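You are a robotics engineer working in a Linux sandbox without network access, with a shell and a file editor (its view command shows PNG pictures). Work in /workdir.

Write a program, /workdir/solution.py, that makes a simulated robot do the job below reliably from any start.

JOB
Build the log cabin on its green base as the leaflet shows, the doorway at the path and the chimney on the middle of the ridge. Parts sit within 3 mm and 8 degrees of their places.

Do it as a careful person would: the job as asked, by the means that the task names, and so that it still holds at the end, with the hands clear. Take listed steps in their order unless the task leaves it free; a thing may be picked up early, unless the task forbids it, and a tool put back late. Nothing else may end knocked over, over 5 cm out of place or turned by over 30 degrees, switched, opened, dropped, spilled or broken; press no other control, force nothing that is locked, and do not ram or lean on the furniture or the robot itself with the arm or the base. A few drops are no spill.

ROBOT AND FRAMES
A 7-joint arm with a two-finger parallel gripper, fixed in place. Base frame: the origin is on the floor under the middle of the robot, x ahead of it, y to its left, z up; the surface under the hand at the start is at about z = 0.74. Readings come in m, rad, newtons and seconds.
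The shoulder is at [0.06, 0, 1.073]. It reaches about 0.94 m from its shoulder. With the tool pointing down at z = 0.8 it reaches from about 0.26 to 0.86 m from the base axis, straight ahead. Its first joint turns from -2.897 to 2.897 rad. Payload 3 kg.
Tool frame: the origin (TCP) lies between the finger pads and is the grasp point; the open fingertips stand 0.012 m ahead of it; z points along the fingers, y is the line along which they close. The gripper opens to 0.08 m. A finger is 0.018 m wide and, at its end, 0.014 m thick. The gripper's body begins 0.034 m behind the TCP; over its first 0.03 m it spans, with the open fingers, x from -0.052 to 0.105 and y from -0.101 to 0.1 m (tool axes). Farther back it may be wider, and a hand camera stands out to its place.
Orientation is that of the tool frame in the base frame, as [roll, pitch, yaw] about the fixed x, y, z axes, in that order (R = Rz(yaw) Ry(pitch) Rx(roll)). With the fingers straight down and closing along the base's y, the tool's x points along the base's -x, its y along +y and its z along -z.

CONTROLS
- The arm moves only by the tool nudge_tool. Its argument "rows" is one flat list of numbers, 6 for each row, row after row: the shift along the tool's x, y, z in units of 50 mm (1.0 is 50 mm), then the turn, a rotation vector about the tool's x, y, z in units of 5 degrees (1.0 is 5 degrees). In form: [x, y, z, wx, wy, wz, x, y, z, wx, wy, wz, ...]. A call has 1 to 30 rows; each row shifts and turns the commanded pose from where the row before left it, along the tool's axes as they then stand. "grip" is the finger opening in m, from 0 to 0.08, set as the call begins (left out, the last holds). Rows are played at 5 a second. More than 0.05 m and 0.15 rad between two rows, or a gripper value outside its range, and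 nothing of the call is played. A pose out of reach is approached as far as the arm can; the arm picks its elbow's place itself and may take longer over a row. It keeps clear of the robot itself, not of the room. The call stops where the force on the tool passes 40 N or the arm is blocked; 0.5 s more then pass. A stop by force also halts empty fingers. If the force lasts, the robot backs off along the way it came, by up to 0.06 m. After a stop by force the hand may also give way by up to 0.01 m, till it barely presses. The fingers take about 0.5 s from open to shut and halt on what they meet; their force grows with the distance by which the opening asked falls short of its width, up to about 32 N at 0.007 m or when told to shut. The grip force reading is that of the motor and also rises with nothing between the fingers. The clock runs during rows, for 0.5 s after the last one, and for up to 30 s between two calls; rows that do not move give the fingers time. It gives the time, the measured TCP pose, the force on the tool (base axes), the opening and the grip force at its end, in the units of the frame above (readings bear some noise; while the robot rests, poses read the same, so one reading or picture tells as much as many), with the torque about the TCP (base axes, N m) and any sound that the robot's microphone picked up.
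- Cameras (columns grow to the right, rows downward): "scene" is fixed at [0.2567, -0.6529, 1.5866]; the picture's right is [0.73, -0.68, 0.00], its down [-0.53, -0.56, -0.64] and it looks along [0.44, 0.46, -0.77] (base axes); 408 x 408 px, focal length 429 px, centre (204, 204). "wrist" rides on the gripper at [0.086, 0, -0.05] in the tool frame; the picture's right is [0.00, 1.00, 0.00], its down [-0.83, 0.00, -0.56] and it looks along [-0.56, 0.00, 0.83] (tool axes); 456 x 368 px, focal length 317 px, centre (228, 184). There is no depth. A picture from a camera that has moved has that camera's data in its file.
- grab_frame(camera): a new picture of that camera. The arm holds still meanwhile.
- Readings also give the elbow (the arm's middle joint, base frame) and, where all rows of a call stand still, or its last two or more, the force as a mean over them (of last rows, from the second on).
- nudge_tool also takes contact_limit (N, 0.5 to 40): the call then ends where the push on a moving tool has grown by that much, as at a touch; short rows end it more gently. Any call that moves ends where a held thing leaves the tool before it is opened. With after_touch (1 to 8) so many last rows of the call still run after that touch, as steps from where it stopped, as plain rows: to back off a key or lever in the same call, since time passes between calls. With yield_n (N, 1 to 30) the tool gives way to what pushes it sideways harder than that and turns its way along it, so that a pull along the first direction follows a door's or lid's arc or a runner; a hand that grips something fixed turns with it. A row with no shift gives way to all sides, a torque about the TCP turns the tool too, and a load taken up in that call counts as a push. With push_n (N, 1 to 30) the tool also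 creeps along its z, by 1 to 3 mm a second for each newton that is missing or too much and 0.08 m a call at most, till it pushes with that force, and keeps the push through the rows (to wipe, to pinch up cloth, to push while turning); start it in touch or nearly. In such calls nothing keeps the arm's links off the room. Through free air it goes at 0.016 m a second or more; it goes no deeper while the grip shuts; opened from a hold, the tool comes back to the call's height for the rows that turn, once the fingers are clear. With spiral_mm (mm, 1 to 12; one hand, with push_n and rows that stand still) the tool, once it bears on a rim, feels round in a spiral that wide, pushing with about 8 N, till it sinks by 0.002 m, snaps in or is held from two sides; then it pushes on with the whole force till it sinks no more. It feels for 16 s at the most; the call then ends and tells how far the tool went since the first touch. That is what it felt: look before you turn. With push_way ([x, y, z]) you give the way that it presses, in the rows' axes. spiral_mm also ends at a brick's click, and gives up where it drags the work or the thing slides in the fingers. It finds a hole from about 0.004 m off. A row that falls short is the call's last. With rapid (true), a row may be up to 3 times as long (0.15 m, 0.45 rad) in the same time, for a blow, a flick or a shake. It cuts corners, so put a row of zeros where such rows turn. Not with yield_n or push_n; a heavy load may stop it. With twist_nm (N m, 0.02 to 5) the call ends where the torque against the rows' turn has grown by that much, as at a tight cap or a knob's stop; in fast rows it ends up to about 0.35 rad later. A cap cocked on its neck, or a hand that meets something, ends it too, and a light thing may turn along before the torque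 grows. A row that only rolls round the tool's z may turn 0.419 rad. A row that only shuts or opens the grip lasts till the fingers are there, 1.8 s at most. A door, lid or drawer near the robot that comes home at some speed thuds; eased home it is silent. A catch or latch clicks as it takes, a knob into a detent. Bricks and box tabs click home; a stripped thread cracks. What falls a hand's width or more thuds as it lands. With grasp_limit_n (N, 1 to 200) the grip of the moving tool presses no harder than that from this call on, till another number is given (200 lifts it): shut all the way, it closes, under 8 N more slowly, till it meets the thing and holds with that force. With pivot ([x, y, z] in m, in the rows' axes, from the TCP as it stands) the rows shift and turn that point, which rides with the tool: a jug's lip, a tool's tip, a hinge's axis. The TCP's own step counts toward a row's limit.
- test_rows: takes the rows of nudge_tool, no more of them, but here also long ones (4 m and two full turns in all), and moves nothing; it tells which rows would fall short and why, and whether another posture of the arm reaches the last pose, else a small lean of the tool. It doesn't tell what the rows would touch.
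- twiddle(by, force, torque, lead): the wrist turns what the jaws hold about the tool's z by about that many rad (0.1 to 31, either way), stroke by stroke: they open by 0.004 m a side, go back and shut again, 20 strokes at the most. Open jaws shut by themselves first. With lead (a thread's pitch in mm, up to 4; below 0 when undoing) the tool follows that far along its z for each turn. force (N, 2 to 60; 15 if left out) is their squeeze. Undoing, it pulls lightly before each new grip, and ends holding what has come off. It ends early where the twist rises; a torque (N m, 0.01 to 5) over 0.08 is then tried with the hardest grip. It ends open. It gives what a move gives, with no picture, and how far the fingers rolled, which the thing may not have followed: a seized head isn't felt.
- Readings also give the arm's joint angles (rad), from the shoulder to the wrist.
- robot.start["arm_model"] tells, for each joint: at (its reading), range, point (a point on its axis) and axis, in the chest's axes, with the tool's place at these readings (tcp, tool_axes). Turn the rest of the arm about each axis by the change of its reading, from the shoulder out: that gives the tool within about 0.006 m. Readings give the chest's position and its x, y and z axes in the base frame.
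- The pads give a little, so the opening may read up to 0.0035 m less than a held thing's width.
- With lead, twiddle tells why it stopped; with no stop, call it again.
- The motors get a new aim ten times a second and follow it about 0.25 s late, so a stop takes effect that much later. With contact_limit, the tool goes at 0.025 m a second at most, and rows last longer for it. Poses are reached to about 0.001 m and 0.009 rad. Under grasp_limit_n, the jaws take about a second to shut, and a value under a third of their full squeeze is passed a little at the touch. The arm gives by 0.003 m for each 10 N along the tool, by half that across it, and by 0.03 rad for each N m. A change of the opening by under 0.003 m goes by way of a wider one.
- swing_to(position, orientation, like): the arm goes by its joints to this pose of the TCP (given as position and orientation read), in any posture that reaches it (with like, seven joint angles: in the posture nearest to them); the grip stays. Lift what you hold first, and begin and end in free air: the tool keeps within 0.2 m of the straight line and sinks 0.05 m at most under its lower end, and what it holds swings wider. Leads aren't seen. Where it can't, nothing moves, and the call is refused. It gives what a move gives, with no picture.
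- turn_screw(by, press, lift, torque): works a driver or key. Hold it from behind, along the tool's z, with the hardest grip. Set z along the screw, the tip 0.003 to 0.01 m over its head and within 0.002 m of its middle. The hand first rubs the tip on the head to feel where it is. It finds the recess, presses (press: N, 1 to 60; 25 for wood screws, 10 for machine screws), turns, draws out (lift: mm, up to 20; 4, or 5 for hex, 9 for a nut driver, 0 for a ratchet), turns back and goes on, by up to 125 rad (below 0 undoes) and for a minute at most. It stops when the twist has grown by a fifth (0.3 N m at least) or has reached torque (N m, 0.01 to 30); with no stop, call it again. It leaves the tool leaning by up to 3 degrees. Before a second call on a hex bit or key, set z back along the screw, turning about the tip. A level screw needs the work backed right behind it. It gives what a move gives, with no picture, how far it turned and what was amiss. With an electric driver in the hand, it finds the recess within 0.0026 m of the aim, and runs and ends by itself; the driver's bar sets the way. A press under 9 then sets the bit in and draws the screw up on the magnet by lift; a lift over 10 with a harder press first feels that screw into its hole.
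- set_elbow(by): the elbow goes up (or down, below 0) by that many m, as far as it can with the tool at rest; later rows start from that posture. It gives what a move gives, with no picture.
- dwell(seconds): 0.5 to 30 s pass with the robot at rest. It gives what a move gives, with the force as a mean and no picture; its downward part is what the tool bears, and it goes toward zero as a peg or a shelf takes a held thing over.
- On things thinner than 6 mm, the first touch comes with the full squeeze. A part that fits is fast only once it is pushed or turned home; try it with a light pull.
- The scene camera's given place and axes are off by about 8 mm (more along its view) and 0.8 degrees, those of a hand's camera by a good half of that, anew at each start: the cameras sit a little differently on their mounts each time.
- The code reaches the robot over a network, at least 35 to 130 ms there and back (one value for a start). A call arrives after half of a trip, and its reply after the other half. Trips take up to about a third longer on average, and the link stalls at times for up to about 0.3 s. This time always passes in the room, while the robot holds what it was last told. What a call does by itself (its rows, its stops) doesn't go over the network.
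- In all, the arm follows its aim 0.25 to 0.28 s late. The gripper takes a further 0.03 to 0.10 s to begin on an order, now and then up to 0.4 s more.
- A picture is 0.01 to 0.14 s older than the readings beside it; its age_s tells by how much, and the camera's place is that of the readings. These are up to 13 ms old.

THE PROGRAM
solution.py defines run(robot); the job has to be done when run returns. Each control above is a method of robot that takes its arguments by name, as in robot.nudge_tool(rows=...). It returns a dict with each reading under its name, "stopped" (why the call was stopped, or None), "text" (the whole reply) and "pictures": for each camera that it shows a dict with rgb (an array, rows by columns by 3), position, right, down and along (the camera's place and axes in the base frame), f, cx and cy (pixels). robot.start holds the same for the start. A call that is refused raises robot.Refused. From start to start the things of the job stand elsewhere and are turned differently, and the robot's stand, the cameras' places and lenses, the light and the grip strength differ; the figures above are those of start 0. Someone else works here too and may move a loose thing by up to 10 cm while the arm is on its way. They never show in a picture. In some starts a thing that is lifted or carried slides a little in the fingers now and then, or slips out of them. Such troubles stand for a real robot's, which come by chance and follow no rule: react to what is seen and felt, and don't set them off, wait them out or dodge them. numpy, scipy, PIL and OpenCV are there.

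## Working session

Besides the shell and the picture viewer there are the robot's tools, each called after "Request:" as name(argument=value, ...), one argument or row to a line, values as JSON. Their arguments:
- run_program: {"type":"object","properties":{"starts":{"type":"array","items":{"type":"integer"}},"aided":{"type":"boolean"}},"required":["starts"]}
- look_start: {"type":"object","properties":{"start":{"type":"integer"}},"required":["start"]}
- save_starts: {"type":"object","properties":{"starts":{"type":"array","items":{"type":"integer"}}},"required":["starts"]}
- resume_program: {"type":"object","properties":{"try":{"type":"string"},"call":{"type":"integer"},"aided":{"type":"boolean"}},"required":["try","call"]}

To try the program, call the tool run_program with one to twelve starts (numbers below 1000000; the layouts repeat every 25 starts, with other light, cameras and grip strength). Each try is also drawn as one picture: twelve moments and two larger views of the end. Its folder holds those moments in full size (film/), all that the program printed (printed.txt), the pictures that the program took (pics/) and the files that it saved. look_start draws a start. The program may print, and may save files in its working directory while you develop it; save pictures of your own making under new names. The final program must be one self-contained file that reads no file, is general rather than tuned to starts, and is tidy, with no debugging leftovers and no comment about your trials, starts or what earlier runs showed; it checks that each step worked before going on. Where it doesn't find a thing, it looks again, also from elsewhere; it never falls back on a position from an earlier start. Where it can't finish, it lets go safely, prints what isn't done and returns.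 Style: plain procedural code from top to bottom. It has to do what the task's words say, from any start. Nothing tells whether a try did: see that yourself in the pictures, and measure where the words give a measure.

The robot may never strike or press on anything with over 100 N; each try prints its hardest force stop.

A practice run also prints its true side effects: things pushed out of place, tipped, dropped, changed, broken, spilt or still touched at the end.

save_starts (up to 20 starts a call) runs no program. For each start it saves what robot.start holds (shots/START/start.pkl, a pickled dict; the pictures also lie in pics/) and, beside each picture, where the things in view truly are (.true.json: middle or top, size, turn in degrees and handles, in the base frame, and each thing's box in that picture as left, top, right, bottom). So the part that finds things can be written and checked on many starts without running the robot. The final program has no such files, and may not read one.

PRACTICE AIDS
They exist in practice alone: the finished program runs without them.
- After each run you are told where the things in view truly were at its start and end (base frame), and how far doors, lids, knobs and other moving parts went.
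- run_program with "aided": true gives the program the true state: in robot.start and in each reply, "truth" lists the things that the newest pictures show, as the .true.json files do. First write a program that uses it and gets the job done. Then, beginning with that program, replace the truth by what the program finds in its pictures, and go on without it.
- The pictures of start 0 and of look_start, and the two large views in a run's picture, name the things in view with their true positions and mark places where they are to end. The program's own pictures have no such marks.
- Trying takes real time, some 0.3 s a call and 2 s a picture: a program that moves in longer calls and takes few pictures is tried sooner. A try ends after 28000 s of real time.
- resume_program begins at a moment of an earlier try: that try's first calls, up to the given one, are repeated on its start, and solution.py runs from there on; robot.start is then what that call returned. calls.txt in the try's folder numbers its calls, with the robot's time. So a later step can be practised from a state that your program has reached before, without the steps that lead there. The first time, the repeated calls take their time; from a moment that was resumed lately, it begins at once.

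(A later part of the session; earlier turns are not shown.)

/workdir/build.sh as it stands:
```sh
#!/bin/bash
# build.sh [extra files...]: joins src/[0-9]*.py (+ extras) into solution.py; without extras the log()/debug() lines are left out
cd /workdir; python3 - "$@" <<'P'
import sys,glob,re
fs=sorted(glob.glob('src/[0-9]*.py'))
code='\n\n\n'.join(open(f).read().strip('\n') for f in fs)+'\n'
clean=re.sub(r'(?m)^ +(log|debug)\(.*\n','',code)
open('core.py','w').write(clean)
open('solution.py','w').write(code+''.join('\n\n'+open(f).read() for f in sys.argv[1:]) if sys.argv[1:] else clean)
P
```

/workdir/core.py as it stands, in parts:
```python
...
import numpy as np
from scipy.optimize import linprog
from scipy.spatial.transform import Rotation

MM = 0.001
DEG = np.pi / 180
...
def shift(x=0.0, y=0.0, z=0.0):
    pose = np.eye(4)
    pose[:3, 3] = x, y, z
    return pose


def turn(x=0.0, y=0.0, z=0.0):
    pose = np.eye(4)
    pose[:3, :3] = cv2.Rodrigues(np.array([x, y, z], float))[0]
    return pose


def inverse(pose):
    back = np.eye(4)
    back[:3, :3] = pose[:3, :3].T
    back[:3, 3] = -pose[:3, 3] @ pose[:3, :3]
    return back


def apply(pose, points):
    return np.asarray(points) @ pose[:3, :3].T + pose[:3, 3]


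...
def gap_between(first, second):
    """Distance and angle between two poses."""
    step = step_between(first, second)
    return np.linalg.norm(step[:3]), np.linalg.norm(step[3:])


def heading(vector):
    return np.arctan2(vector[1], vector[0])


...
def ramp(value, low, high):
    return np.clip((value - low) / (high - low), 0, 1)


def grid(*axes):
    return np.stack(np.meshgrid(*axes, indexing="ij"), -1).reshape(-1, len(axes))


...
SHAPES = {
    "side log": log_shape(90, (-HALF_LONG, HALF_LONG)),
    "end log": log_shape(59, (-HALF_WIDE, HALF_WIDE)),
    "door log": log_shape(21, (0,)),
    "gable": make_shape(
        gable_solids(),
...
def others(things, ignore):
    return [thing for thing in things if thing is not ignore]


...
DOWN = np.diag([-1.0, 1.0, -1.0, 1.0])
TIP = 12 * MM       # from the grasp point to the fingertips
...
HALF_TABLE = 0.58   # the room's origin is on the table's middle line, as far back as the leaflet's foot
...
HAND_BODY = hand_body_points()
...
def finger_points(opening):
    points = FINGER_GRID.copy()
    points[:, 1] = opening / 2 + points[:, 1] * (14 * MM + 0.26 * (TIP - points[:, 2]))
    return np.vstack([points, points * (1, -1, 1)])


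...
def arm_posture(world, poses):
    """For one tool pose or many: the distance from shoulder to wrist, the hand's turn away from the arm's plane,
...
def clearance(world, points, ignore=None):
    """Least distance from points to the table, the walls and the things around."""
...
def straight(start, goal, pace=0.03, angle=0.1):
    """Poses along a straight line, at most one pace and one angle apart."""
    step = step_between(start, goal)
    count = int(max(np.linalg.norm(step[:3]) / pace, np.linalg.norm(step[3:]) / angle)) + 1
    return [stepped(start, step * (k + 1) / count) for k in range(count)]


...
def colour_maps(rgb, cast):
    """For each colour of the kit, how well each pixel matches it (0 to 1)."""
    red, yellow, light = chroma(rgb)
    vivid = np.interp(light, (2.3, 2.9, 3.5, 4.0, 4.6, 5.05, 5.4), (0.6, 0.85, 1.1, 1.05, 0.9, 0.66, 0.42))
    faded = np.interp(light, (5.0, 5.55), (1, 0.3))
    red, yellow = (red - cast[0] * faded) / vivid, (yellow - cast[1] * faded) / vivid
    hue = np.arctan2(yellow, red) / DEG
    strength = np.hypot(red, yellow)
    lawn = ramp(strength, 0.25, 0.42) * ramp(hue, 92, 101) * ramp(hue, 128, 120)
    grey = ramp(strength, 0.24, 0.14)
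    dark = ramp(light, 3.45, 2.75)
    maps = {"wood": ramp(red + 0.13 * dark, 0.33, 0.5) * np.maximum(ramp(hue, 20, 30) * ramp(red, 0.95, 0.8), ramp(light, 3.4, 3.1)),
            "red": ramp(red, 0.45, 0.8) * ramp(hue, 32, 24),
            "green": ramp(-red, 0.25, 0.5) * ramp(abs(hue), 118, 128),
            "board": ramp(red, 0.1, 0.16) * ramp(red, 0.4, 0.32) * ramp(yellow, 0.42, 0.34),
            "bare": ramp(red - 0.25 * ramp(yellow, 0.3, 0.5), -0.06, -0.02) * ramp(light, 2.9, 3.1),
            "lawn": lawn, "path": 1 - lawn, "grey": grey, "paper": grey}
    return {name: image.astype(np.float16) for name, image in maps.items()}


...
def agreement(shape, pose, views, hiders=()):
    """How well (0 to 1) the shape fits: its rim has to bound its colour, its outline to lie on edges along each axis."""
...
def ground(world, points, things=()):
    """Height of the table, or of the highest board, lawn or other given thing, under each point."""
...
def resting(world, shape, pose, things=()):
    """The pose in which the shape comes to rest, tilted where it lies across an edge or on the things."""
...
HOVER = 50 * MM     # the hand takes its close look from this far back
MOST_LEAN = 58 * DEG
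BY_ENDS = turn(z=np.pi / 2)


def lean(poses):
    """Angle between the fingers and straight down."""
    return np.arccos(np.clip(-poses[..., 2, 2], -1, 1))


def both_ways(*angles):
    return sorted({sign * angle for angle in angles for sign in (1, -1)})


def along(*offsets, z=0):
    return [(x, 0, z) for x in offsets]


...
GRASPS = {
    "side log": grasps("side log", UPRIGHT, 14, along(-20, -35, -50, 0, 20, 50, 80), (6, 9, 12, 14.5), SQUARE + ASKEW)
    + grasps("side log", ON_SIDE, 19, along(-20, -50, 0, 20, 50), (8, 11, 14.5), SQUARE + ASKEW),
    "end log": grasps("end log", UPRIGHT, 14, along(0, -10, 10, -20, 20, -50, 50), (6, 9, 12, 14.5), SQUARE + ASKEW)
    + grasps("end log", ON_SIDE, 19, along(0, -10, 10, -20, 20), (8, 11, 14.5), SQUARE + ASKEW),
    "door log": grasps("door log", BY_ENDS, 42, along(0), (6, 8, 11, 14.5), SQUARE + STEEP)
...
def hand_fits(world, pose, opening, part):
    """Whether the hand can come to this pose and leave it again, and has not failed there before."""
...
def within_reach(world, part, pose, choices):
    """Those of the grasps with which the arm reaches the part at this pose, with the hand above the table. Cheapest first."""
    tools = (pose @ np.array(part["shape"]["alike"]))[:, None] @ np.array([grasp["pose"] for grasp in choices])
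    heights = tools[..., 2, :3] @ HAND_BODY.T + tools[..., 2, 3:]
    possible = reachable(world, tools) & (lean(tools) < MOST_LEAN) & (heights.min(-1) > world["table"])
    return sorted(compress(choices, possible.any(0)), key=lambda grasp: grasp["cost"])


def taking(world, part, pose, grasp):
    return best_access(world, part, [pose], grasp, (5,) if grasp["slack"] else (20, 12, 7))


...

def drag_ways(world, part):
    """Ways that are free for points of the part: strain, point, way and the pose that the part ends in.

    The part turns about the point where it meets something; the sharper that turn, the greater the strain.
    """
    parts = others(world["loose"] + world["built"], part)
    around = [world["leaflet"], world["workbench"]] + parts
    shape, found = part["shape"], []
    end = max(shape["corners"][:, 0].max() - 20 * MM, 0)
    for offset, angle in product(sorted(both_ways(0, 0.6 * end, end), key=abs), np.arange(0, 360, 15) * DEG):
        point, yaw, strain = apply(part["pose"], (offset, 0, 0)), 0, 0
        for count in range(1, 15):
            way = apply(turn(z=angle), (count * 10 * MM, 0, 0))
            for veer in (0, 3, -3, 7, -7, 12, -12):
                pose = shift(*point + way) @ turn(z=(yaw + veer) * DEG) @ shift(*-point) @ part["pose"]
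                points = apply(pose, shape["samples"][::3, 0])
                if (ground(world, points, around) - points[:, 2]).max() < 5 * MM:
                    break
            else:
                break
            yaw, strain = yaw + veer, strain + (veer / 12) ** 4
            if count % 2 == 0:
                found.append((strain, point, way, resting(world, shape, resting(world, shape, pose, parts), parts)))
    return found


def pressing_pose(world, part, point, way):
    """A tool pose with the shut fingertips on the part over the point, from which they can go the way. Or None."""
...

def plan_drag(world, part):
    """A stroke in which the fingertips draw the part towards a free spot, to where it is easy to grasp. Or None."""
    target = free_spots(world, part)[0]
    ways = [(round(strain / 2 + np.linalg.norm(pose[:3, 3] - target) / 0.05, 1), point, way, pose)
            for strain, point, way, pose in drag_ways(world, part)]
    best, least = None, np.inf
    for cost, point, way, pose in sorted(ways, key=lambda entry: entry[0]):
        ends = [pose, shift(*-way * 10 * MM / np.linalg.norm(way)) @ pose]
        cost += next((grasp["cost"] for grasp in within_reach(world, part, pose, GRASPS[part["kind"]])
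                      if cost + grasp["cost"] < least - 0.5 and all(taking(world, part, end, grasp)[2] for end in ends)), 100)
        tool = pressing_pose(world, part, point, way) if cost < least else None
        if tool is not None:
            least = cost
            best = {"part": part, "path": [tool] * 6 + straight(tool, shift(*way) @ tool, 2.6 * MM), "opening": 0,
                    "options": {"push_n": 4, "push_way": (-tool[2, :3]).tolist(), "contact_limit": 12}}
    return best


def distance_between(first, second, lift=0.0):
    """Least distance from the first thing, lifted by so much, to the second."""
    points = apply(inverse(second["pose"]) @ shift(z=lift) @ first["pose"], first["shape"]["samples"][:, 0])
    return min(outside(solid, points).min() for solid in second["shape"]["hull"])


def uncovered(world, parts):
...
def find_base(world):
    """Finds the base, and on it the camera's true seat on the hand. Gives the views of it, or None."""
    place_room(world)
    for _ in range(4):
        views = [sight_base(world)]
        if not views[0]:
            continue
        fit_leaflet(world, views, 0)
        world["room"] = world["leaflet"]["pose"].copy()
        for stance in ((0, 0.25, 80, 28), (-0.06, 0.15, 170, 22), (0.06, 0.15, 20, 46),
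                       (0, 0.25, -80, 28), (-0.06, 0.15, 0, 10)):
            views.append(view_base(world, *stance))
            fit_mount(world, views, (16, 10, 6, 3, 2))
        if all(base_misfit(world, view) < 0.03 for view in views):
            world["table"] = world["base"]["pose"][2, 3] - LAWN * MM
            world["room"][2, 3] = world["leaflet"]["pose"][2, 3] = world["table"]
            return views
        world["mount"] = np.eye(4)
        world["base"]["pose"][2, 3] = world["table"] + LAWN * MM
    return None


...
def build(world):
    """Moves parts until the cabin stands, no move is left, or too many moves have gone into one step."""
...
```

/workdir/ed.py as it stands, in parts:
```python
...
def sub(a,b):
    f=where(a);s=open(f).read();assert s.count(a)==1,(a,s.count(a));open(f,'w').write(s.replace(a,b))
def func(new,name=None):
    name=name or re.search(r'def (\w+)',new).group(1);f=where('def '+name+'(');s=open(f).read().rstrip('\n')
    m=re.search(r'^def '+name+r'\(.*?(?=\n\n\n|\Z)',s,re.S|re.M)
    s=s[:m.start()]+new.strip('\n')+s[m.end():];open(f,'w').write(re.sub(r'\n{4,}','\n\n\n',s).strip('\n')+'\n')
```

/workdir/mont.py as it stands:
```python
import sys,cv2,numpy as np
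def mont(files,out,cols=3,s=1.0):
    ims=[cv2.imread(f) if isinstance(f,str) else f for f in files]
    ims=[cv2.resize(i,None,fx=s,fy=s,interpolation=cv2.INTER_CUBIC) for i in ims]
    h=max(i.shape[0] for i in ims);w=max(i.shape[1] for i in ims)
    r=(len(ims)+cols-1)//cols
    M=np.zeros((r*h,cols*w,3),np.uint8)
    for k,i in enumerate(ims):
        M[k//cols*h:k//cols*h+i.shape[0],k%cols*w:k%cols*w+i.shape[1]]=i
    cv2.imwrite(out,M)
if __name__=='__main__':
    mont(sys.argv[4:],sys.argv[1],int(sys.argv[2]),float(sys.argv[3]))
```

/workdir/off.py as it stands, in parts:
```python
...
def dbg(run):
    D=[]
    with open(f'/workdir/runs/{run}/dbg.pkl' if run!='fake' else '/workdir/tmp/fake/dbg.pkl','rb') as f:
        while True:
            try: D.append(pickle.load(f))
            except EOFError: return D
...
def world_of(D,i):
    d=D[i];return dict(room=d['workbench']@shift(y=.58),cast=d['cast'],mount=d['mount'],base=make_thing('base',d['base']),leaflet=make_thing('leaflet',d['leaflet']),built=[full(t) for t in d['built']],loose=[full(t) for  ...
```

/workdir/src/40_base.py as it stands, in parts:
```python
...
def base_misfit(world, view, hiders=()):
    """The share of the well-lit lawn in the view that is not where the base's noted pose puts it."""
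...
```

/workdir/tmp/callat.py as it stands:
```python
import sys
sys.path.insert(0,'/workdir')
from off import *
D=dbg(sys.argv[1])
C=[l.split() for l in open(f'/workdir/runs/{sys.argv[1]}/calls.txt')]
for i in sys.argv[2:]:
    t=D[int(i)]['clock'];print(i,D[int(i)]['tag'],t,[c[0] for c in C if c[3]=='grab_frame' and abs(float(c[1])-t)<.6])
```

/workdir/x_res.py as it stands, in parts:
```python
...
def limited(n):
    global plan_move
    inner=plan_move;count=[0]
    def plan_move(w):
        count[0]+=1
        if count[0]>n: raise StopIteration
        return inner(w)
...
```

View /workdir/tmp/a.png

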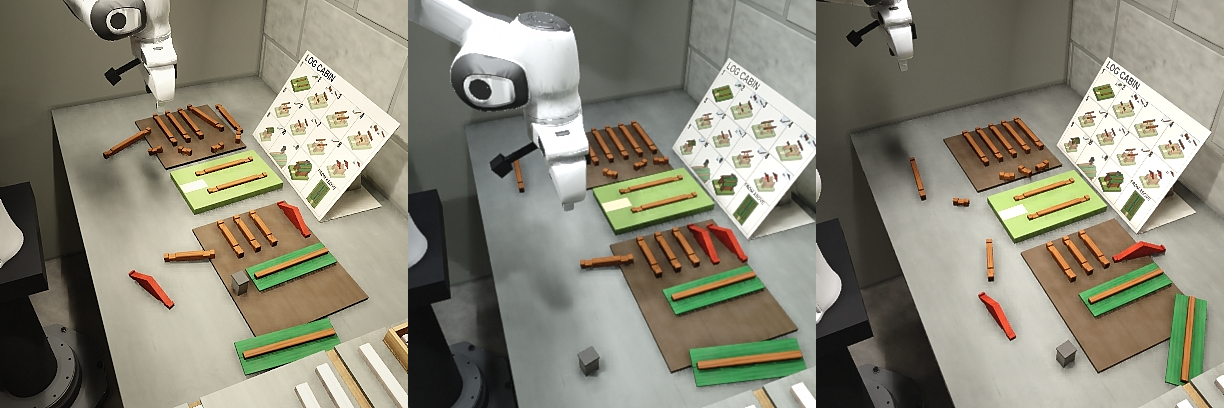

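```bash
cd /workdir && cat ed.py | head -30; python3 - <<'E'
from ed import *
sub('''-0.06, -0.02) * ramp(light, 2.9, 3.1),''','''-0.06, -0.02) * ramp(light, 2.9, 3.1) * ramp(light, 5.44, 5.4),''')
sub('''if all(base_misfit(world, view) < 0.03 for view in views):''','''if all(base_misfit(world, view) < 0.03 or agreement(SHAPES["base"], world["base"]["pose"], [view]) > 0.7
               for view in views):''')
func('''def drag_ways(world, part, spots):
    """The ways on which the part, pressed at one of the spots, can slide round other things without turning.

    Gives the cost and the shifts of each way, the cheapest first.
    """
    axis = np.arange(-25, 26) * 10 * MM
    shifts = grid(axis, axis, (0,))
    points = (apply(part["pose"], part["shape"]["samples"][::3, 0]) + shifts[:, None]).reshape(-1, 3)
    x, y, _ = apply(inverse(world["room"]), points).T
    rise = ground(world, points, others([world["leaflet"]] + world["loose"] + world["built"], part)) - points[:, 2]
    free = ((rise < 5 * MM) & (abs(y) < HALF_TABLE) & (x > -0.53)).reshape(len(shifts), -1).all(1)
    free &= np.linalg.norm(spots + shifts[:, None] - world["shoulder"], axis=2).min(1) < FINGER_REACH
    room = distance_transform_edt(free.reshape(len(axis), -1)).ravel()
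    links = KDTree(shifts).sparse_distance_matrix(KDTree(shifts), 15 * MM).tocsr()
    costs, before = dijkstra(links.multiply(5 + 15 / (room + 0.03)), indices=len(shifts) // 2, return_predecessors=True)
    ways = {}
    for cell in np.argsort(costs):
        ways[cell] = ways.get(before[cell], []) + [shifts[cell]]
    return [(costs[cell], way) for cell, way in ways.items() if free[cell] and len(way) > 2]
''','drag_ways')
func('''def pressing_pose(world, part, spot, way):
    """A tool pose with the shut fingertips on the part over the spot, from which they can go the way. Or None."""
    for pitch, yaw in product((0, 20, 35, 45, -20, -35, -45), (0, 15, -15, 30, -30, 60, -60, 90, -90, 120, 150, 180)):
        tool = turn(z=heading(spot) + yaw * DEG) @ turn(y=-pitch * DEG) @ DOWN
        tool = shift(*spot - apply(tool, (9 * MM * np.sign(pitch), 0, TIP))) @ tool
        tips = apply(tool, finger_points(0))
        tool = shift(z=(ground(world, tips, [part]) - tips[:, 2]).max()) @ tool
        if all(hand_fits(world, shift(*step) @ tool, 0, part) for step in way):
            return tool
    return None
''')
func('''def plan_drag(world, part):
    """A stroke in which the fingertips draw the part the first stretch of the way to where it is easy to grasp. Or None."""
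    shape, rest = part["shape"], others(world["loose"] + world["built"], part)
    end = max(shape["corners"][:, 0].max() - 35 * MM, 0)
    spots = apply(part["pose"], along(*sorted(both_ways(0, 0.5 * end, end), key=abs)))
    best, least = None, 30
    for cost, way in drag_ways(world, part, spots)[:800:2]:
        if cost > least:
            break
        pose = resting(world, shape, resting(world, shape, shift(*way[-1]) @ part["pose"], rest), rest)
        ends = [pose, shift(*way[-2] - way[-1]) @ pose]
        cost += next((grasp["cost"] for grasp in within_reach(world, part, pose, GRASPS[part["kind"]])
                      if cost + grasp["cost"] < least and all(taking(world, part, end, grasp)[2] for end in ends)), np.inf)
        for count, spot in product((13, 9, 5), spots) if cost < least else ():
            corners = way[:count][:-1:2] + way[:count][-1:]
            tool = pressing_pose(world, part, spot, corners)
            if tool is not None:
                poses = [shift(*step) @ tool for step in corners]
                path = [tool] * 6 + [pose for a, b in zip(poses, poses[1:]) for pose in straight(a, b, 3 * MM)]
                best, least = {"part": part, "path": path, "opening": 0,
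                               "options": {"push_n": 4, "push_way": (-tool[2, :3]).tolist(), "contact_limit": 12}}, cost
                break
    return best
''')
sub('''from scipy.optimize import linprog
from scipy.spatial.transform''','''from scipy.ndimage import distance_transform_edt
from scipy.optimize import linprog
from scipy.sparse.csgraph import dijkstra
from scipy.spatial import KDTree
from scipy.spatial.transform''')
sub('''MOST_LEAN = 58 * DEG
''','''MOST_LEAN = 58 * DEG
FINGER_REACH = 0.938    # from the shoulder to the farthest spot on the table that the fingertips can press
''')
E
./build.sh x_dbg.py; cat > tmp/t10.py <<'E'
import sys;sys.path.insert(0,'/workdir')
from off import *
for a in sys.argv[1:]:
    r,i=a.split(':');i=int(i)
    D=dbg(r);w=world_of(D,i);d=D[i]
    part=min(w['loose'],key=lambda t:gap_between(t['pose'],d['part']['pose'])[0])
    print(a,part['kind'],(part['pose'][:2,3]/MM).round(),round(heading(part['pose'][:3,0])/DEG))
    for k in range(5):
        t=time.time();m=plan_drag(w,part)
        if not m: print('   none');break
        P=m['path'];print('   at',round(apply(inverse(part['pose']),P[0][:3,3])[0]/MM),[((p-P[0])[:2,3]/MM).round().tolist() for p in (P[len(P)//2+3],P[-1])],round(lean(P[0])/DEG),round(time.time()-t),'s')
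        part['pose']=resting(w,part['shape'],shift(*(P[-1]-P[0])[:3,3]*.9)@part['pose'])
        if any(taking(w,part,part['pose'],g)[2] for g in within_reach(w,part,part['pose'],GRASPS[part['kind']])): print('   graspable');break
E
export OMP_NUM_THREADS=1 OPENBLAS_NUM_THREADS=1; (python3 tmp/t10.py 038_start86:53 038_start86:56 038_start86:65 038_start86:77 038_start86:124 038_start77:76 038_start77:79 038_start80:95 > tmp/o1 2>&1 &  python3 tmp/t10.py 038_start91:67 038_start91:70 038_start91:76 039_start116:54 039_start116:60 039_start116:66  > tmp/o2 2>&1; wait); cat tmp/o1 tmp/o2
```

```text
import re,glob
def where(a):
    fs=[f for f in sorted(glob.glob('/workdir/src/*.py')) if a in open(f).read()];assert len(fs)==1,(a,fs);return fs[0]
def sub(a,b):
    f=where(a);s=open(f).read();assert s.count(a)==1,(a,s.count(a));open(f,'w').write(s.replace(a,b))
def func(new,name=None):
    name=name or re.search(r'def (\w+)',new).group(1);f=where('def '+name+'(');s=open(f).read().rstrip('\n')
    m=re.search(r'^def '+name+r'\(.*?(?=\n\n\n|\Z)',s,re.S|re.M)
    s=s[:m.start()]+new.strip('\n')+s[m.end():];open(f,'w').write(re.sub(r'\n{4,}','\n\n\n',s).strip('\n')+'\n')
038_start86:53 side log [820. 322.] 92
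   at 2 [[10.0, -40.0], [10.0, -80.0]] 20 6 s
   graspable
038_start86:56 side log [846. 276.] 88
   at 2 [[-10.0, -60.0], [-10.0, -120.0]] 20 16 s
   at -1 [[-10.0, -66.0], [-30.0, -120.0]] 20 21 s
   at 27 [[-29.0, -20.0], [-60.0, -20.0]] 0 12 s
   graspable
038_start86:65 side log [857. 268.] 81
   at 0 [[-10.0, 31.0], [-20.0, 60.0]] 35 7 s
   graspable
038_start86:77 side log [851. 242.] 85
   at 2 [[-20.0, -60.0], [-20.0, -120.0]] 20 12 s
   at 28 [[-11.0, -62.0], [-60.0, -90.0]] 20 21 s
   graspable
038_start86:124 roof panel [ 593. -490.] 175
   at 0 [[-60.0, -10.0], [-120.0, -10.0]] 0 21 s
   at 0 [[-30.0, 20.0], [-40.0, 50.0]] 0 13 s
   graspable
038_start77:76 gable [ 789. -184.] 82
   at 0 [[0.0, -43.0], [-10.0, -80.0]] 0 2 s
   graspable
038_start77:79 gable [ 776. -204.] 90
   at 0 [[14.0, -27.0], [20.0, -50.0]] 0 1 s
   graspable
038_start80:95 chimney [ 484. -515.] -67
   at 0 [[-54.0, 14.0], [-70.0, 70.0]] 0 8 s
   graspable
038_start91:67 side log [837. 404.] 117
   at -55 [[-40.0, 60.0], [-90.0, 100.0]] 45 5 s
   graspable
038_start91:70 side log [822. 410.] 123
   at -27 [[-32.0, 62.0], [-90.0, 90.0]] 35 5 s
   graspable
038_start91:76 side log [817. 421.] 136
   at 0 [[-11.0, 23.0], [-20.0, 40.0]] 35 8 s
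   at 28 [[-54.0, 40.0], [-120.0, 40.0]] 35 6 s
   graspable
039_start116:54 side log [838. 404.] 117
   at -55 [[-34.0, 64.0], [-90.0, 100.0]] 45 3 s
   graspable
039_start116:60 side log [861. 302.] 113
   at 0 [[-13.0, 65.0], [-40.0, 120.0]] 35 4 s
   at -55 [[-30.0, 60.0], [-80.0, 90.0]] 35 4 s
   graspable
039_start116:66 side log [866. 290.] 115
   at 0 [[-12.0, 65.0], [-40.0, 120.0]] 45 3 s
   none
```

```bash
cd /workdir && cat > tmp/t22.py <<'E'
import sys;sys.path.insert(0,'/workdir')
from off import *
D=dbg('039_start116');w=world_of(D,66);d=D[66]
part=min(w['loose'],key=lambda t:gap_between(t['pose'],d['part']['pose'])[0])
part['pose']=resting(w,part['shape'],shift(-.036,.108)@part['pose']);print(part['pose'])
spots=apply(part['pose'],along(0,-.027,.027,-.055,.055))
W=drag_ways(w,part,spots);print(len(W),np.linalg.norm(spots-w['shoulder'],axis=1).round(3).tolist())
M={tuple((way[-1][:2]*100).round().astype(int)):c for c,way in W}
for x in range(4,-12,-1): print('%3d'%x,''.join('%3d'%M[x,y] if (x,y) in M else '  .' for y in range(16,-14,-1)))
for s in spots: print([int(pressing_pose(w,dict(part,pose=shift(k*.002)@part['pose']),s+(k*.002,0,0),[np.zeros(3)]) is not None) for k in range(10)])
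print(apply(inverse(w['room']),apply(part['pose'],part['shape']['corners'])).max(0))
E
python3 tmp/t22.py
```

```text
[[-0.42  0.    0.91  0.83]
 [ 0.91  0.    0.42  0.4 ]
 [-0.    1.   -0.    0.75]
 [ 0.    0.    0.    1.  ]]
56 [0.926, 0.925, 0.927, 0.925, 0.93]
  4   .  .  .  .  .  .  .  .  .  .  .  .  .  .  .  .  .  .  .  .  .  .  1  1  1  .  .  .  .  .
  3   .  .  .  .  .  .  .  .  .  .  .  .  .  .  .  .  .  .  .  .  0  1  1  1  1  .  .  .  .  .
  2   .  .  .  .  .  .  .  .  .  .  .  .  .  .  .  .  .  0  0  0  0  0  1  1  1  .  .  .  .  .
  1   .  .  .  .  .  .  .  .  .  .  .  .  .  .  .  .  .  .  0  0  0  1  .  .  .  .  .  .  .  .
  0   .  .  .  .  .  .  .  .  .  .  .  .  .  0  0  .  .  .  .  .  .  .  .  .  .  .  .  .  .  .
 -1   .  .  .  .  .  .  .  .  .  .  .  0  0  0  0  .  .  .  .  .  .  .  .  .  .  .  .  .  .  .
 -2   .  .  .  .  .  .  .  .  .  1  1  0  0  0  0  .  .  .  .  .  .  .  .  .  .  .  .  .  .  .
 -3   .  .  .  .  .  .  .  1  1  1  1  1  .  .  .  .  .  .  .  .  .  .  .  .  .  .  .  .  .  .
 -4   .  .  .  .  .  .  1  1  1  1  .  .  .  .  .  .  .  .  .  .  .  .  .  .  .  .  .  .  .  .
 -5   .  .  .  .  .  .  1  1  1  1  .  .  .  .  .  .  .  .  .  .  .  .  .  .  .  .  .  .  .  .
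 -6   .  .  .  .  .  .  .  .  .  .  .  .  .  .  .  .  .  .  .  .  .  .  .  .  .  .  .  .  .  .
 -7   .  .  .  .  .  .  .  .  .  .  .  .  .  .  .  .  .  .  .  .  .  .  .  .  .  .  .  .  .  .
 -8   .  .  .  .  .  .  .  .  .  .  .  .  .  .  .  .  .  .  .  .  .  .  .  .  .  .  .  .  .  .
 -9   .  .  .  .  .  .  .  .  .  .  .  .  .  .  .  .  .  .  .  .  .  .  .  .  .  .  .  .  .  .
-10   .  .  .  .  .  .  .  .  .  .  .  .  .  .  .  .  .  .  .  .  .  .  .  .  .  .  .  .  .  .
-11   .  .  .  .  .  .  .  .  .  .  .  .  .  .  .  .  .  .  .  .  .  .  .  .  .  .  .  .  .  .
[0, 0, 0, 0, 0, 0, 0, 1, 1, 1]
[0, 0, 0, 0, 0, 0, 0, 1, 1, 1]
[0, 0, 0, 0, 0, 0, 0, 1, 1, 0]
[0, 0, 0, 0, 0, 0, 0, 1, 1, 1]
[0, 0, 0, 0, 0, 0, 0, 1, 0, 0]
[0.03 0.47 0.01]
```

```bash
cd /workdir && head -5 tmp/t22.py > tmp/t23.py && cat >> tmp/t23.py <<'E'
spot=part['pose'][:3,3]
print([(t['kind'],t['pose'][:2,3]) for t in w['loose']])
for pitch,yaw in ((20,0),(28,0),(35,0),(35,15),(35,-15),(45,0),(-35,180),(-45,180)):
    tool = turn(z=heading(spot) + yaw * DEG) @ turn(y=-pitch * DEG) @ DOWN
    tool = shift(*spot - apply(tool, (9 * MM * np.sign(pitch), 0, TIP))) @ tool
    tips = apply(tool, finger_points(0))
    tool = shift(z=(ground(w, tips, [part]) - tips[:, 2]).max()) @ tool
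    print(pitch,yaw,np.round(arm_posture(w,tool),3).tolist(),np.round(arm_posture(w,tool@shift(z=-HOVER)),3).tolist(),round(clearance(w,apply(tool,HAND_BODY),part)/MM,1),round(clearance(w,apply(tool,finger_points(0)),part)/MM,1))
E
python3 tmp/t23.py | tail -9
```

```text
[('roof panel', array([ 0.69, -0.31])), ('roof panel', array([ 0.66, -0.47])), ('gable', array([ 0.74, -0.17])), ('gable', array([ 0.78, -0.16])), ('chimney', array([ 0.49, -0.39])), ('side log', array([0.83, 0.4 ]))]
20 0 [0.731, -0.036, 0.349, 0.82] [0.707, -0.036, 0.349, 0.705] 29.6 14.2
28 0 [0.713, -0.041, 0.489, 0.514] [0.681, -0.041, 0.489, 0.398] 17.8 14.2
35 0 [0.701, -0.048, 0.611, 0.275] [0.663, -0.048, 0.611, 0.171] 6.0 14.2
35 15 [0.703, 0.368, 0.587, 0.313] [0.666, 0.368, 0.586, 0.211] 6.0 13.4
35 -15 [0.704, -0.457, 0.587, 0.322] [0.668, -0.457, 0.586, 0.219] 6.0 14.2
45 0 [0.692, -0.065, 0.785, -0.003] [0.647, -0.065, 0.785, -0.122] -4.2 13.9
-35 180 [0.701, 3.093, 0.611, 0.275] [0.663, 3.093, 0.611, 0.171] 26.9 14.2
-45 180 [0.692, 3.077, 0.785, -0.003] [0.647, 3.077, 0.785, -0.122] 14.6 13.9
```

```bash
cd /workdir && python3 - <<'E'
from ed import *
func('''def drag_ways(world, part, spots):
    """The ways on which the part, pressed at one of the spots, can slide round other things, brushing them at most.

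    Gives the cost and the shifts of each way, the cheapest first.
    """
    axis = np.arange(-25, 26) * 10 * MM
    shifts = grid(axis, axis, (0,))
    points = (apply(part["pose"], part["shape"]["samples"][::3, 0]) + shifts[:, None]).reshape(-1, 3)
    x, y, _ = apply(inverse(world["room"]), points).T
    rise = ground(world, points, others([world["leaflet"]] + world["loose"] + world["built"], part)) - points[:, 2]
    overlap = (rise > 5 * MM).reshape(len(shifts), -1).mean(1)
    overlap[((abs(y) > HALF_TABLE - 5 * MM) | (x < -0.53)).reshape(len(shifts), -1).any(1)] = 1
    overlap[np.linalg.norm(spots + shifts[:, None] - world["shoulder"], axis=2).min(1) > FINGER_REACH] = 1
    room = distance_transform_edt(overlap.reshape(len(axis), -1) == 0).ravel()
    links = KDTree(shifts).sparse_distance_matrix(KDTree(shifts), 15 * MM).tocsr()
    tolls = 12 + 20 / (room + 0.4) + 2000 * overlap
    costs, before = dijkstra(links.multiply(tolls), indices=len(shifts) // 2, return_predecessors=True)
    ways = {}
    for cell in np.argsort(costs):
        ways[cell] = ways.get(before[cell], []) + [shifts[cell]]
    return [(costs[cell], way) for cell, way in ways.items() if overlap[cell] < 0.1 and len(way) > 2]
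''','drag_ways')
func('''def plan_drag(world, part):
    """A stroke in which the fingertips draw the part the first stretch of the way to where it is easy to grasp. Or None."""
    end = max(part["shape"]["corners"][:, 0].max() - 35 * MM, 0)
    spots = apply(part["pose"], along(*sorted(both_ways(0, 0.5 * end, end), key=abs)))
    best, least = None, np.inf
    for cost, way in drag_ways(world, part, spots)[:800:2]:
        ends = [shift(*step) @ part["pose"] for step in way[-2:]]
        cost += next((grasp["cost"] for grasp in within_reach(world, part, ends[1], GRASPS[part["kind"]])
                      if cost + grasp["cost"] < least and all(taking(world, part, end, grasp)[2] for end in ends)), np.inf)
        for count, spot in product((13, 9, 5), spots) if cost < least else ():
            corners = way[:count][:-1:2] + way[:count][-1:]
            tool = pressing_pose(world, part, spot, corners)
            if tool is not None:
                poses = [shift(*step) @ tool for step in corners]
                path = [tool] * 6 + [pose for a, b in zip(poses, poses[1:]) for pose in straight(a, b, 3 * MM)]
                options = {"push_n": 4, "push_way": (-tool[2, :3]).tolist(), "contact_limit": 12}
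                best, least = {"part": part, "path": path, "opening": 0, "options": options}, cost
                break
    return best
''')
E
./build.sh x_dbg.py; sed -i "s/part\['pose'\]=resting(w,part\['shape'\],\(.*\))$/part['pose']=\1/" tmp/t10.py
export OMP_NUM_THREADS=1 OPENBLAS_NUM_THREADS=1; (python3 tmp/t10.py 038_start86:53 038_start86:56 038_start86:65 038_start86:77 038_start86:124 038_start77:76 038_start77:79 038_start80:95 > tmp/o1 2>&1 &  python3 tmp/t10.py 038_start91:67 038_start91:70 038_start91:76 039_start116:54 039_start116:60 039_start116:66  > tmp/o2 2>&1; wait); cat tmp/o1 tmp/o2 | tr -s ' ' | tr '\n' ';' | sed 's/;0/\n0/g; s/\.0//g'
```

```text
038_start86:53 side log [820. 322.] 92; at 2 [[10, -46], [10, -90]] 20 5 s; graspable
038_start86:56 side log [846. 276.] 88; at 2 [[-6, 13], [-10, 20]] 20 9 s; graspable
038_start86:65 side log [857. 268.] 81; at 0 [[-10, 31], [-20, 60]] 35 7 s; graspable
038_start86:77 side log [851. 242.] 85; at 2 [[-10, 31], [-20, 60]] 20 8 s; graspable
038_start86:124 roof panel [ 593. -490.] 175; at 0 [[-66, -10], [-120, 10]] 0 21 s; at 0 [[-20, 23], [-20, 50]] 0 8 s; graspable
038_start77:76 gable [ 789. -184.] 82; at 0 [[0, -51], [20, -90]] 20 1 s; graspable
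038_start77:79 gable [ 776. -204.] 90; at 0 [[11, -22], [20, -40]] 0 1 s; graspable
038_start80:95 chimney [ 484. -515.] -67; at 0 [[-42, 25], [-50, 70]] 0 2 s; graspable
038_start91:67 side log [837. 404.] 117; at -55 [[-40, 60], [-90, 100]] 45 4 s; at 0 [[-46, 10], [-90, 10]] 35 3 s; graspable
038_start91:70 side log [822. 410.] 123; at -27 [[-32, 62], [-90, 90]] 35 3 s; at 0 [[-51, 10], [-100, 10]] 35 3 s; graspable
038_start91:76 side log [817. 421.] 136; at 0 [[-14, 24], [-30, 40]] 35 6 s; at 0 [[-54, 40], [-120, 40]] 35 5 s; graspable
039_start116:54 side log [838. 404.] 117; at -55 [[-34, 64], [-90, 100]] 45 4 s; at 0 [[-51, 10], [-100, 10]] 35 3 s; graspable
039_start116:60 side log [861. 302.] 113; at 0 [[-13, 65], [-40, 120]] 35 3 s; at -55 [[-30, 60], [-80, 90]] 35 3 s; at 0 [[-46, 10], [-90, 10]] 35 3 s; graspable
039_start116:66 side log [866. 290.] 115; at 0 [[-12, 65], [-40, 120]] 45 3 s; at -27 [[-24, 64], [-70, 100]] 45 3 s; at 0 [[-37, 10], [-70, 10]] 35 3 s; graspable;
```

```bash
cd /workdir && cat res.sh x_res.py
```

```text
#!/bin/bash
# res.sh RUN I  < experiment(w) source : builds a solution.py that resumes from debug entry I
cd /workdir; (cat x_dbg.py x_res.py; echo "RES_RUN,RES_I='$1',$2"; cat) > tmp/x_both.py; ./build.sh tmp/x_both.py; python3 tmp/callat.py $1 $2


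def _resume(robot):
    def entries(run):
        D=[]
        with open(f'/workdir/runs/{run}/dbg.pkl','rb') as f:
            while True:
                try: D.append(pickle.load(f))
                except EOFError: return D
    full=lambda t: dict({'doubted':False,**t},shape=SHAPES[t['kind']])
    D=entries(RES_RUN);d=D[RES_I];t=tool_pose(robot.start)
    w=dict(robot=robot,reading=robot.start,cast=d['cast'],mount=d['mount'],base=make_thing('base',d['base']),leaflet=make_thing('leaflet',d['leaflet']),built=[full(x) for x in d['built']],loose=[full(x) for x in d['loose']],boards=D[0]['boards'],shoulder=d['shoulder'],lens=d['lens'],table=d['table'],tool=t,aim=t,workbench=make_thing('workbench',d['workbench']),held=None,hold=None,failed=[],doubt=None)
    return w
def limited(n):
    global plan_move
    inner=plan_move;count=[0]
    def plan_move(w):
        count[0]+=1
        if count[0]>n: raise StopIteration
        return inner(w)
def _run(robot):
    w=_resume(robot)
    try: experiment(w)
    except StopIteration: pass
```

```bash
cd /workdir && sed -i "s/w=dict(robot=robot,/w=dict(room=d['workbench']@shift(y=.58),robot=robot,/" x_res.py && ./res.sh 039_start116 54 <<'E'
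def experiment(w): limited(6);build(w)
E
```

```text
54 close 556.2 ['296']
```

Request:
resume_program(
  try="039_start116",
  call=296,
)

```text
start 116: the program ran to its end; ended at 816 s after 125 calls; force stops 0; side effects: none; picture: runs/041_start116/film.png
truly, at the start (base frame, m): cabin base middle [0.692, 0.019, 0.757], turned -94.0 degrees; side wall log middle [0.496, 0.349, 0.756], turned 29.0 degrees; side wall log middle [0.603, 0.313, 0.759], turned -90.0 degrees; side wall log middle [0.648, 0.313, 0.759], turned -90.0 degrees; side wall log middle [0.693, 0.313, 0.759], turned -90.0 degrees; side wall log middle [0.738, 0.313, 0.759], turned -90.0 degrees; side wall log middle [0.837, 0.404, 0.747], turned -63.0 degrees; door log middle [0.588, 0.183, 0.759], turned -25.0 degrees; end wall log middle [0.491, -0.147, 0.75], turned -101.0 degrees; door log middle [0.639, 0.169, 0.759], turned -90.0 degrees; end wall log middle [0.589, -0.192, 0.759], turned 67.0 degrees; door log middle [0.747, 0.183, 0.759], turned -22.0 degrees; end wall log middle [0.647, -0.179, 0.759], turned -90.0 degrees; door log middle [0.803, 0.159, 0.759], turned 68.0 degrees; end wall log middle [0.692, -0.179, 0.759], turned -90.0 degrees; cabin gable middle [0.739, -0.166, 0.77], turned -86.0 degrees
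truly, at the end (base frame, m): cabin base middle [0.692, 0.019, 0.757], turned -94.0 degrees; side wall log middle [0.71, 0.058, 0.783], turned -4.0 degrees; side wall log middle [0.71, 0.058, 0.803], turned 176.0 degrees; side wall log middle [0.704, -0.022, 0.803], turned 176.0 degrees; side wall log middle [0.704, -0.022, 0.783], turned 176.0 degrees; side wall log middle [0.705, -0.022, 0.822], turned 176.0 degrees; side wall log middle [0.709, 0.057, 0.822], turned 176.0 degrees; door log middle [0.633, -0.017, 0.793], turned -94.0 degrees; end wall log middle [0.778, 0.014, 0.793], turned -94.0 degrees; door log middle [0.639, 0.063, 0.774], turned -94.0 degrees; end wall log middle [0.778, 0.013, 0.774], turned 86.0 degrees; door log middle [0.633, -0.017, 0.774], turned -94.0 degrees; end wall log middle [0.636, 0.023, 0.812], turned -94.0 degrees; door log middle [0.639, 0.063, 0.793], turned 86.0 degrees; end wall log middle [0.778, 0.013, 0.812], turned -94.0 degrees; cabin gable middle [0.739, -0.166, 0.77], turned -86.0 degrees
The arm keeps its posture.
```

```bash
cd /workdir && ./lg.sh 041_start116 all | cut -c1-260; grep -E "^13 side|REFUSED" runs/041_start116/log.txt | cut -c1-200; grep -B4 -A4 REFUSED runs/041_start116/log.txt | cut -c1-160
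```

```text
13s t556 (837,403) up-0.0,1.0*: c0=76 stroke [-0.4 -1. -4.1] [0.2, 0.2, 0.6] ?1 ?2 seen side log [776.9 480.4 747.5] 0.86
13s t590 (776,480) up0.0,1.0*: c3=71 stroke [0.85 0.64 -0.44] [1.4, 0.0, 3.7] ?4 ?5 seen side log [683.7 494.1 747.7] 0.84
13s t621 (683,494) up0.0,1.0*: c6=83 aside h7=84 h8=84 S-0.3 ?9 ?10 seen side log [430.4 374.7 748.3] 0.83
13s t659 (430,374) up-0.0,1.0*: c11=76 c12=84 aside h13=82 REFUSED swing [2.7 0.4 -2.7 2.3 0.2 1.2 -0.1] unwound [2.7 0.4 -2.7 2.3 0.2 1.2 -0.1] SHORT [2.4 0.8 -1.4 2.6 0.1 0.1 1.2] [411.8 375.7 923.9] h14=78 S-0.2 unwound [-0.6 -0.4 0.5 2.3 0.2 1.2 -0.2] ?15 
13s t733 (430,372) up1.0,-0.0*: c17=82 c18=84 aside h19=82 h20=83 S0.9 ?21 ?22 seen side log [430.3 374.8 750.] 0.83
13s t781 (430,374): c23=82 c24=87 h25=76 S-0.6 k26=67
13 side log t 556.5 from [837.6 403.9 746.9] [-0. 1. 0.] stroke [-90. 100. 0.] [0.65 0.27 -0.71]
13 side log t 590.1 from [776.9 480.4 747.5] [0. 1. -0.] stroke [-110. 20. 0.] [0.27 0.51 -0.82]
13 side log t 621.7 from [683.7 494.1 747.7] [0. 1. 0.01] grasp [-50. -10.9 1.1] [0. 0.99 -0.14] 25 [0. -1. 0.] False
13 side log t 659.3 from [430.4 374.7 748.3] [-0. 1. -0.] grasp [57.1 -8.4 0.] [-0.64 0.77 -0.] 39 [1. 0. -0.] False
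   REFUSED swing [2.7 0.4 -2.7 2.3 0.2 1.2 -0.1]
13 side log t 733.6 from [430.8 372.4 831.7] [1. -0. 0.] grasp [55.8 0. 6.9] [-0.64 0. -0.77] 34 [0. 0. 1.] False
13 side log t 781.3 from [430.3 374.8 750.] [0. -0.01 1.] grasp [-20. 0. 6.] [0. 0. -1.] 34 [-0. -0. 1.] True
~   width 0.0186 [0.7, -0.5, 0.3] [-0.58 -0.57] [-0.67 -0.77]
   aside 0.0186
   13 hold [0.4 -0.4 0.4 -0.1 0.1 0.2] 0.82
~   SHORT [2.3 0.6 -1.4 2.5 -1. 0.2 2.1] [422. 373.3 925.7] 
   REFUSED swing [2.7 0.4 -2.7 2.3 0.2 1.2 -0.1]
   unwound [2.7 0.4 -2.7 2.3 0.2 1.2 -0.1]
   SHORT [2.4 0.8 -1.4 2.6 0.1 0.1 1.2] [411.8 375.7 923.9] 
   14 hold [-0.7 1. -0.3 -0. 0. 0.1] 0.78
   seat [-0.39 -0.27 -0.18 0.11 -0.11 -0.23] [0.9, 0.5, 0.2] 0.0185 es on the row's line, as far along as the tool got
```

```bash
cd /workdir && ./build.sh x_dbg.py && wc -l solution.py src/* && cat build.sh && cat x_dbg.py && cat lg.sh
```

```text
  1917 solution.py
   270 src/10_kit.py
   232 src/20_arm.py
   276 src/30_see.py
    80 src/40_base.py
   214 src/50_find.py
    64 src/55_survey.py
   303 src/60_plan.py
   264 src/70_move.py
   166 src/80_run.py
  3786 total
#!/bin/bash
# build.sh [extra files...]: joins src/[0-9]*.py (+ extras) into solution.py; without extras the log()/debug() lines are left out
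cd /workdir; python3 - "$@" <<'P'
import sys,glob,re
fs=sorted(glob.glob('src/[0-9]*.py'))
code='\n\n\n'.join(open(f).read().strip('\n') for f in fs)+'\n'
clean=re.sub(r'(?m)^ +(log|debug)\(.*\n','',code)
open('core.py','w').write(clean)
open('solution.py','w').write(code+''.join('\n\n'+open(f).read() for f in sys.argv[1:]) if sys.argv[1:] else clean)
P
import pickle,builtins,traceback,re
U=np.repeat([MM,DEG],3)
np.set_printoptions(precision=2,suppress=True,linewidth=200)
DBG=[]
def log(*a,quiet=False):
    s=' '.join(str(np.round(x,1) if isinstance(x,np.ndarray) and abs(x).max()>1 else x) for x in a)
    s=re.sub(r'(?<=\S) +',' ',s).replace('[ ','[').replace(' ]',']')
    with open('log.txt','a') as f: builtins.print(('~' if quiet else '')+s,file=f)
def slim(v): return v and ([slim(x) for x in v] if isinstance(v,list) else {k:v[k] for k in ('rgb','nominal','camera','f','centre','tool','fingers')})
def lite(t): return {k:t[k] for k in t if k!='shape'}
def debug(w,tag,view,kind=None,pose=None,ref=None,score=0,first=None,quiet=False):
    if tag=='finish':
        b=w['base']['pose'];away=heading(w['leaflet']['pose'][:3,0])
        vs=[look(w,apply(b,(0,0,.07)),.24,away+yaw*DEG,52*DEG) for yaw in (110,40,-60)]
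        out=[]
        for k,(kind,place) in list(enumerate(STEPS))[:len(w['built'])][-7:]:
            sc,p=best_fit(w,kind,[b@place],vs,(8,5,3,2),w['built'][k]);e=step_between(b@place,p)/U
            out.append('%s %.2f %s %.1f'%(kind[:4],sc,e[:3].round(1),np.linalg.norm(e[3:])))
        log('END',w['reading']['clock'],' | '.join(out))
        for v in vs: debug(w,'end',v)
        return
    log('  ',len(DBG),tag,*([] if ref is None else [(step_between(ref,pose)/U).round(1),round(score,2)]),*([pose[:3,3]/MM] if tag=='FOLLOW' else []),quiet=quiet or tag=='end')
    if quiet: return
    DBG.append(0)
    with open('dbg.pkl','ab') as f: pickle.dump(dict(tag=tag,view=slim(view),first=slim(first),part=kind and dict(kind=kind,pose=pose),ref=ref,score=score,hold=w['hold'],cast=w['cast'],mount=w['mount'],base=w['base']['pose'],leaflet=w['leaflet']['pose'],workbench=w['workbench']['pose'],built=[lite(t) for t in w['built']],loose=[lite(t) for t in w['loose']],boards=w['boards'] if len(DBG)==1 else None,clock=w['reading']['clock'],shoulder=w['shoulder'],lens=w['lens'],table=w['table']),f)
_run=run
def run(robot):
    try: _run(robot)
    except Exception as e:
        log(traceback.format_exc());builtins.print('CRASH',repr(e)[:200])
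#!/bin/bash
# compact log: one line per move
f=/workdir/runs/$1/log.txt; [ "$1" = fake ] && f=/workdir/tmp/fake/log.txt
python3 - "$f" "$2" <<'PY'
import sys,re
L=[l.rstrip() for l in open(sys.argv[1]) if not l.startswith('~')]
out=[];full=sys.argv[2]=='all'
def nums(s): return [float(x) for x in re.findall(r'-?\d+\.?\d*(?:e-?\d+)?',s)]
for l in L:
    w=l.split()
    if not w: continue
    if re.match(r'\d+ [a-z ]+ t ',l):
        n=nums(l);out.append('%d%s t%d (%d,%d)%s%s:'%(n[0],w[1][0],n[1],n[2],n[3],'' if n[7]**2>.9 else ' up%.1f,%.1f'%(n[5],n[6]),'' if w[-1]=='True' else '*'))
    elif not out or not l.startswith(' '): out.append(l[:400])
    elif len(w)>2 and w[1] in('close','hold','check'):
        n=nums(l);d=max(abs(x) for x in n[1:4]);a=max(abs(x) for x in n[4:7])
        out[-1]+=' %s%d=%d%s'%({'close':'c','hold':'h','check':'k'}[w[1]],n[0],n[7]*100,'(%.0f/%.0f)'%(d,a) if d>2.2 or a>4 else '')
    elif w[0] in('seat','rub'): out[-1]+=' %s%.1f'%(w[0][0].upper(),nums(l)[2])
    elif w[0]=='SHORT' and 'left the' in l: pass
    elif len(w)>1 and w[1]=='search': out[-1]+=' ?'+w[0]
    elif w[0]=='aside': out[-1]+=' aside'
    else: out[-1]+=' '+' '.join(w)[:150].replace('0.','.') if 0 else ' '+' '.join(w)[:200]
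for o in out:
    if full or not re.fullmatch(r'\d+\w t\d+ \(\S+\): c\d+=\d+ c\d+=\d+ h\d+=\d+ S\S+ k\d+=\d+',o): print(o)
PY
```

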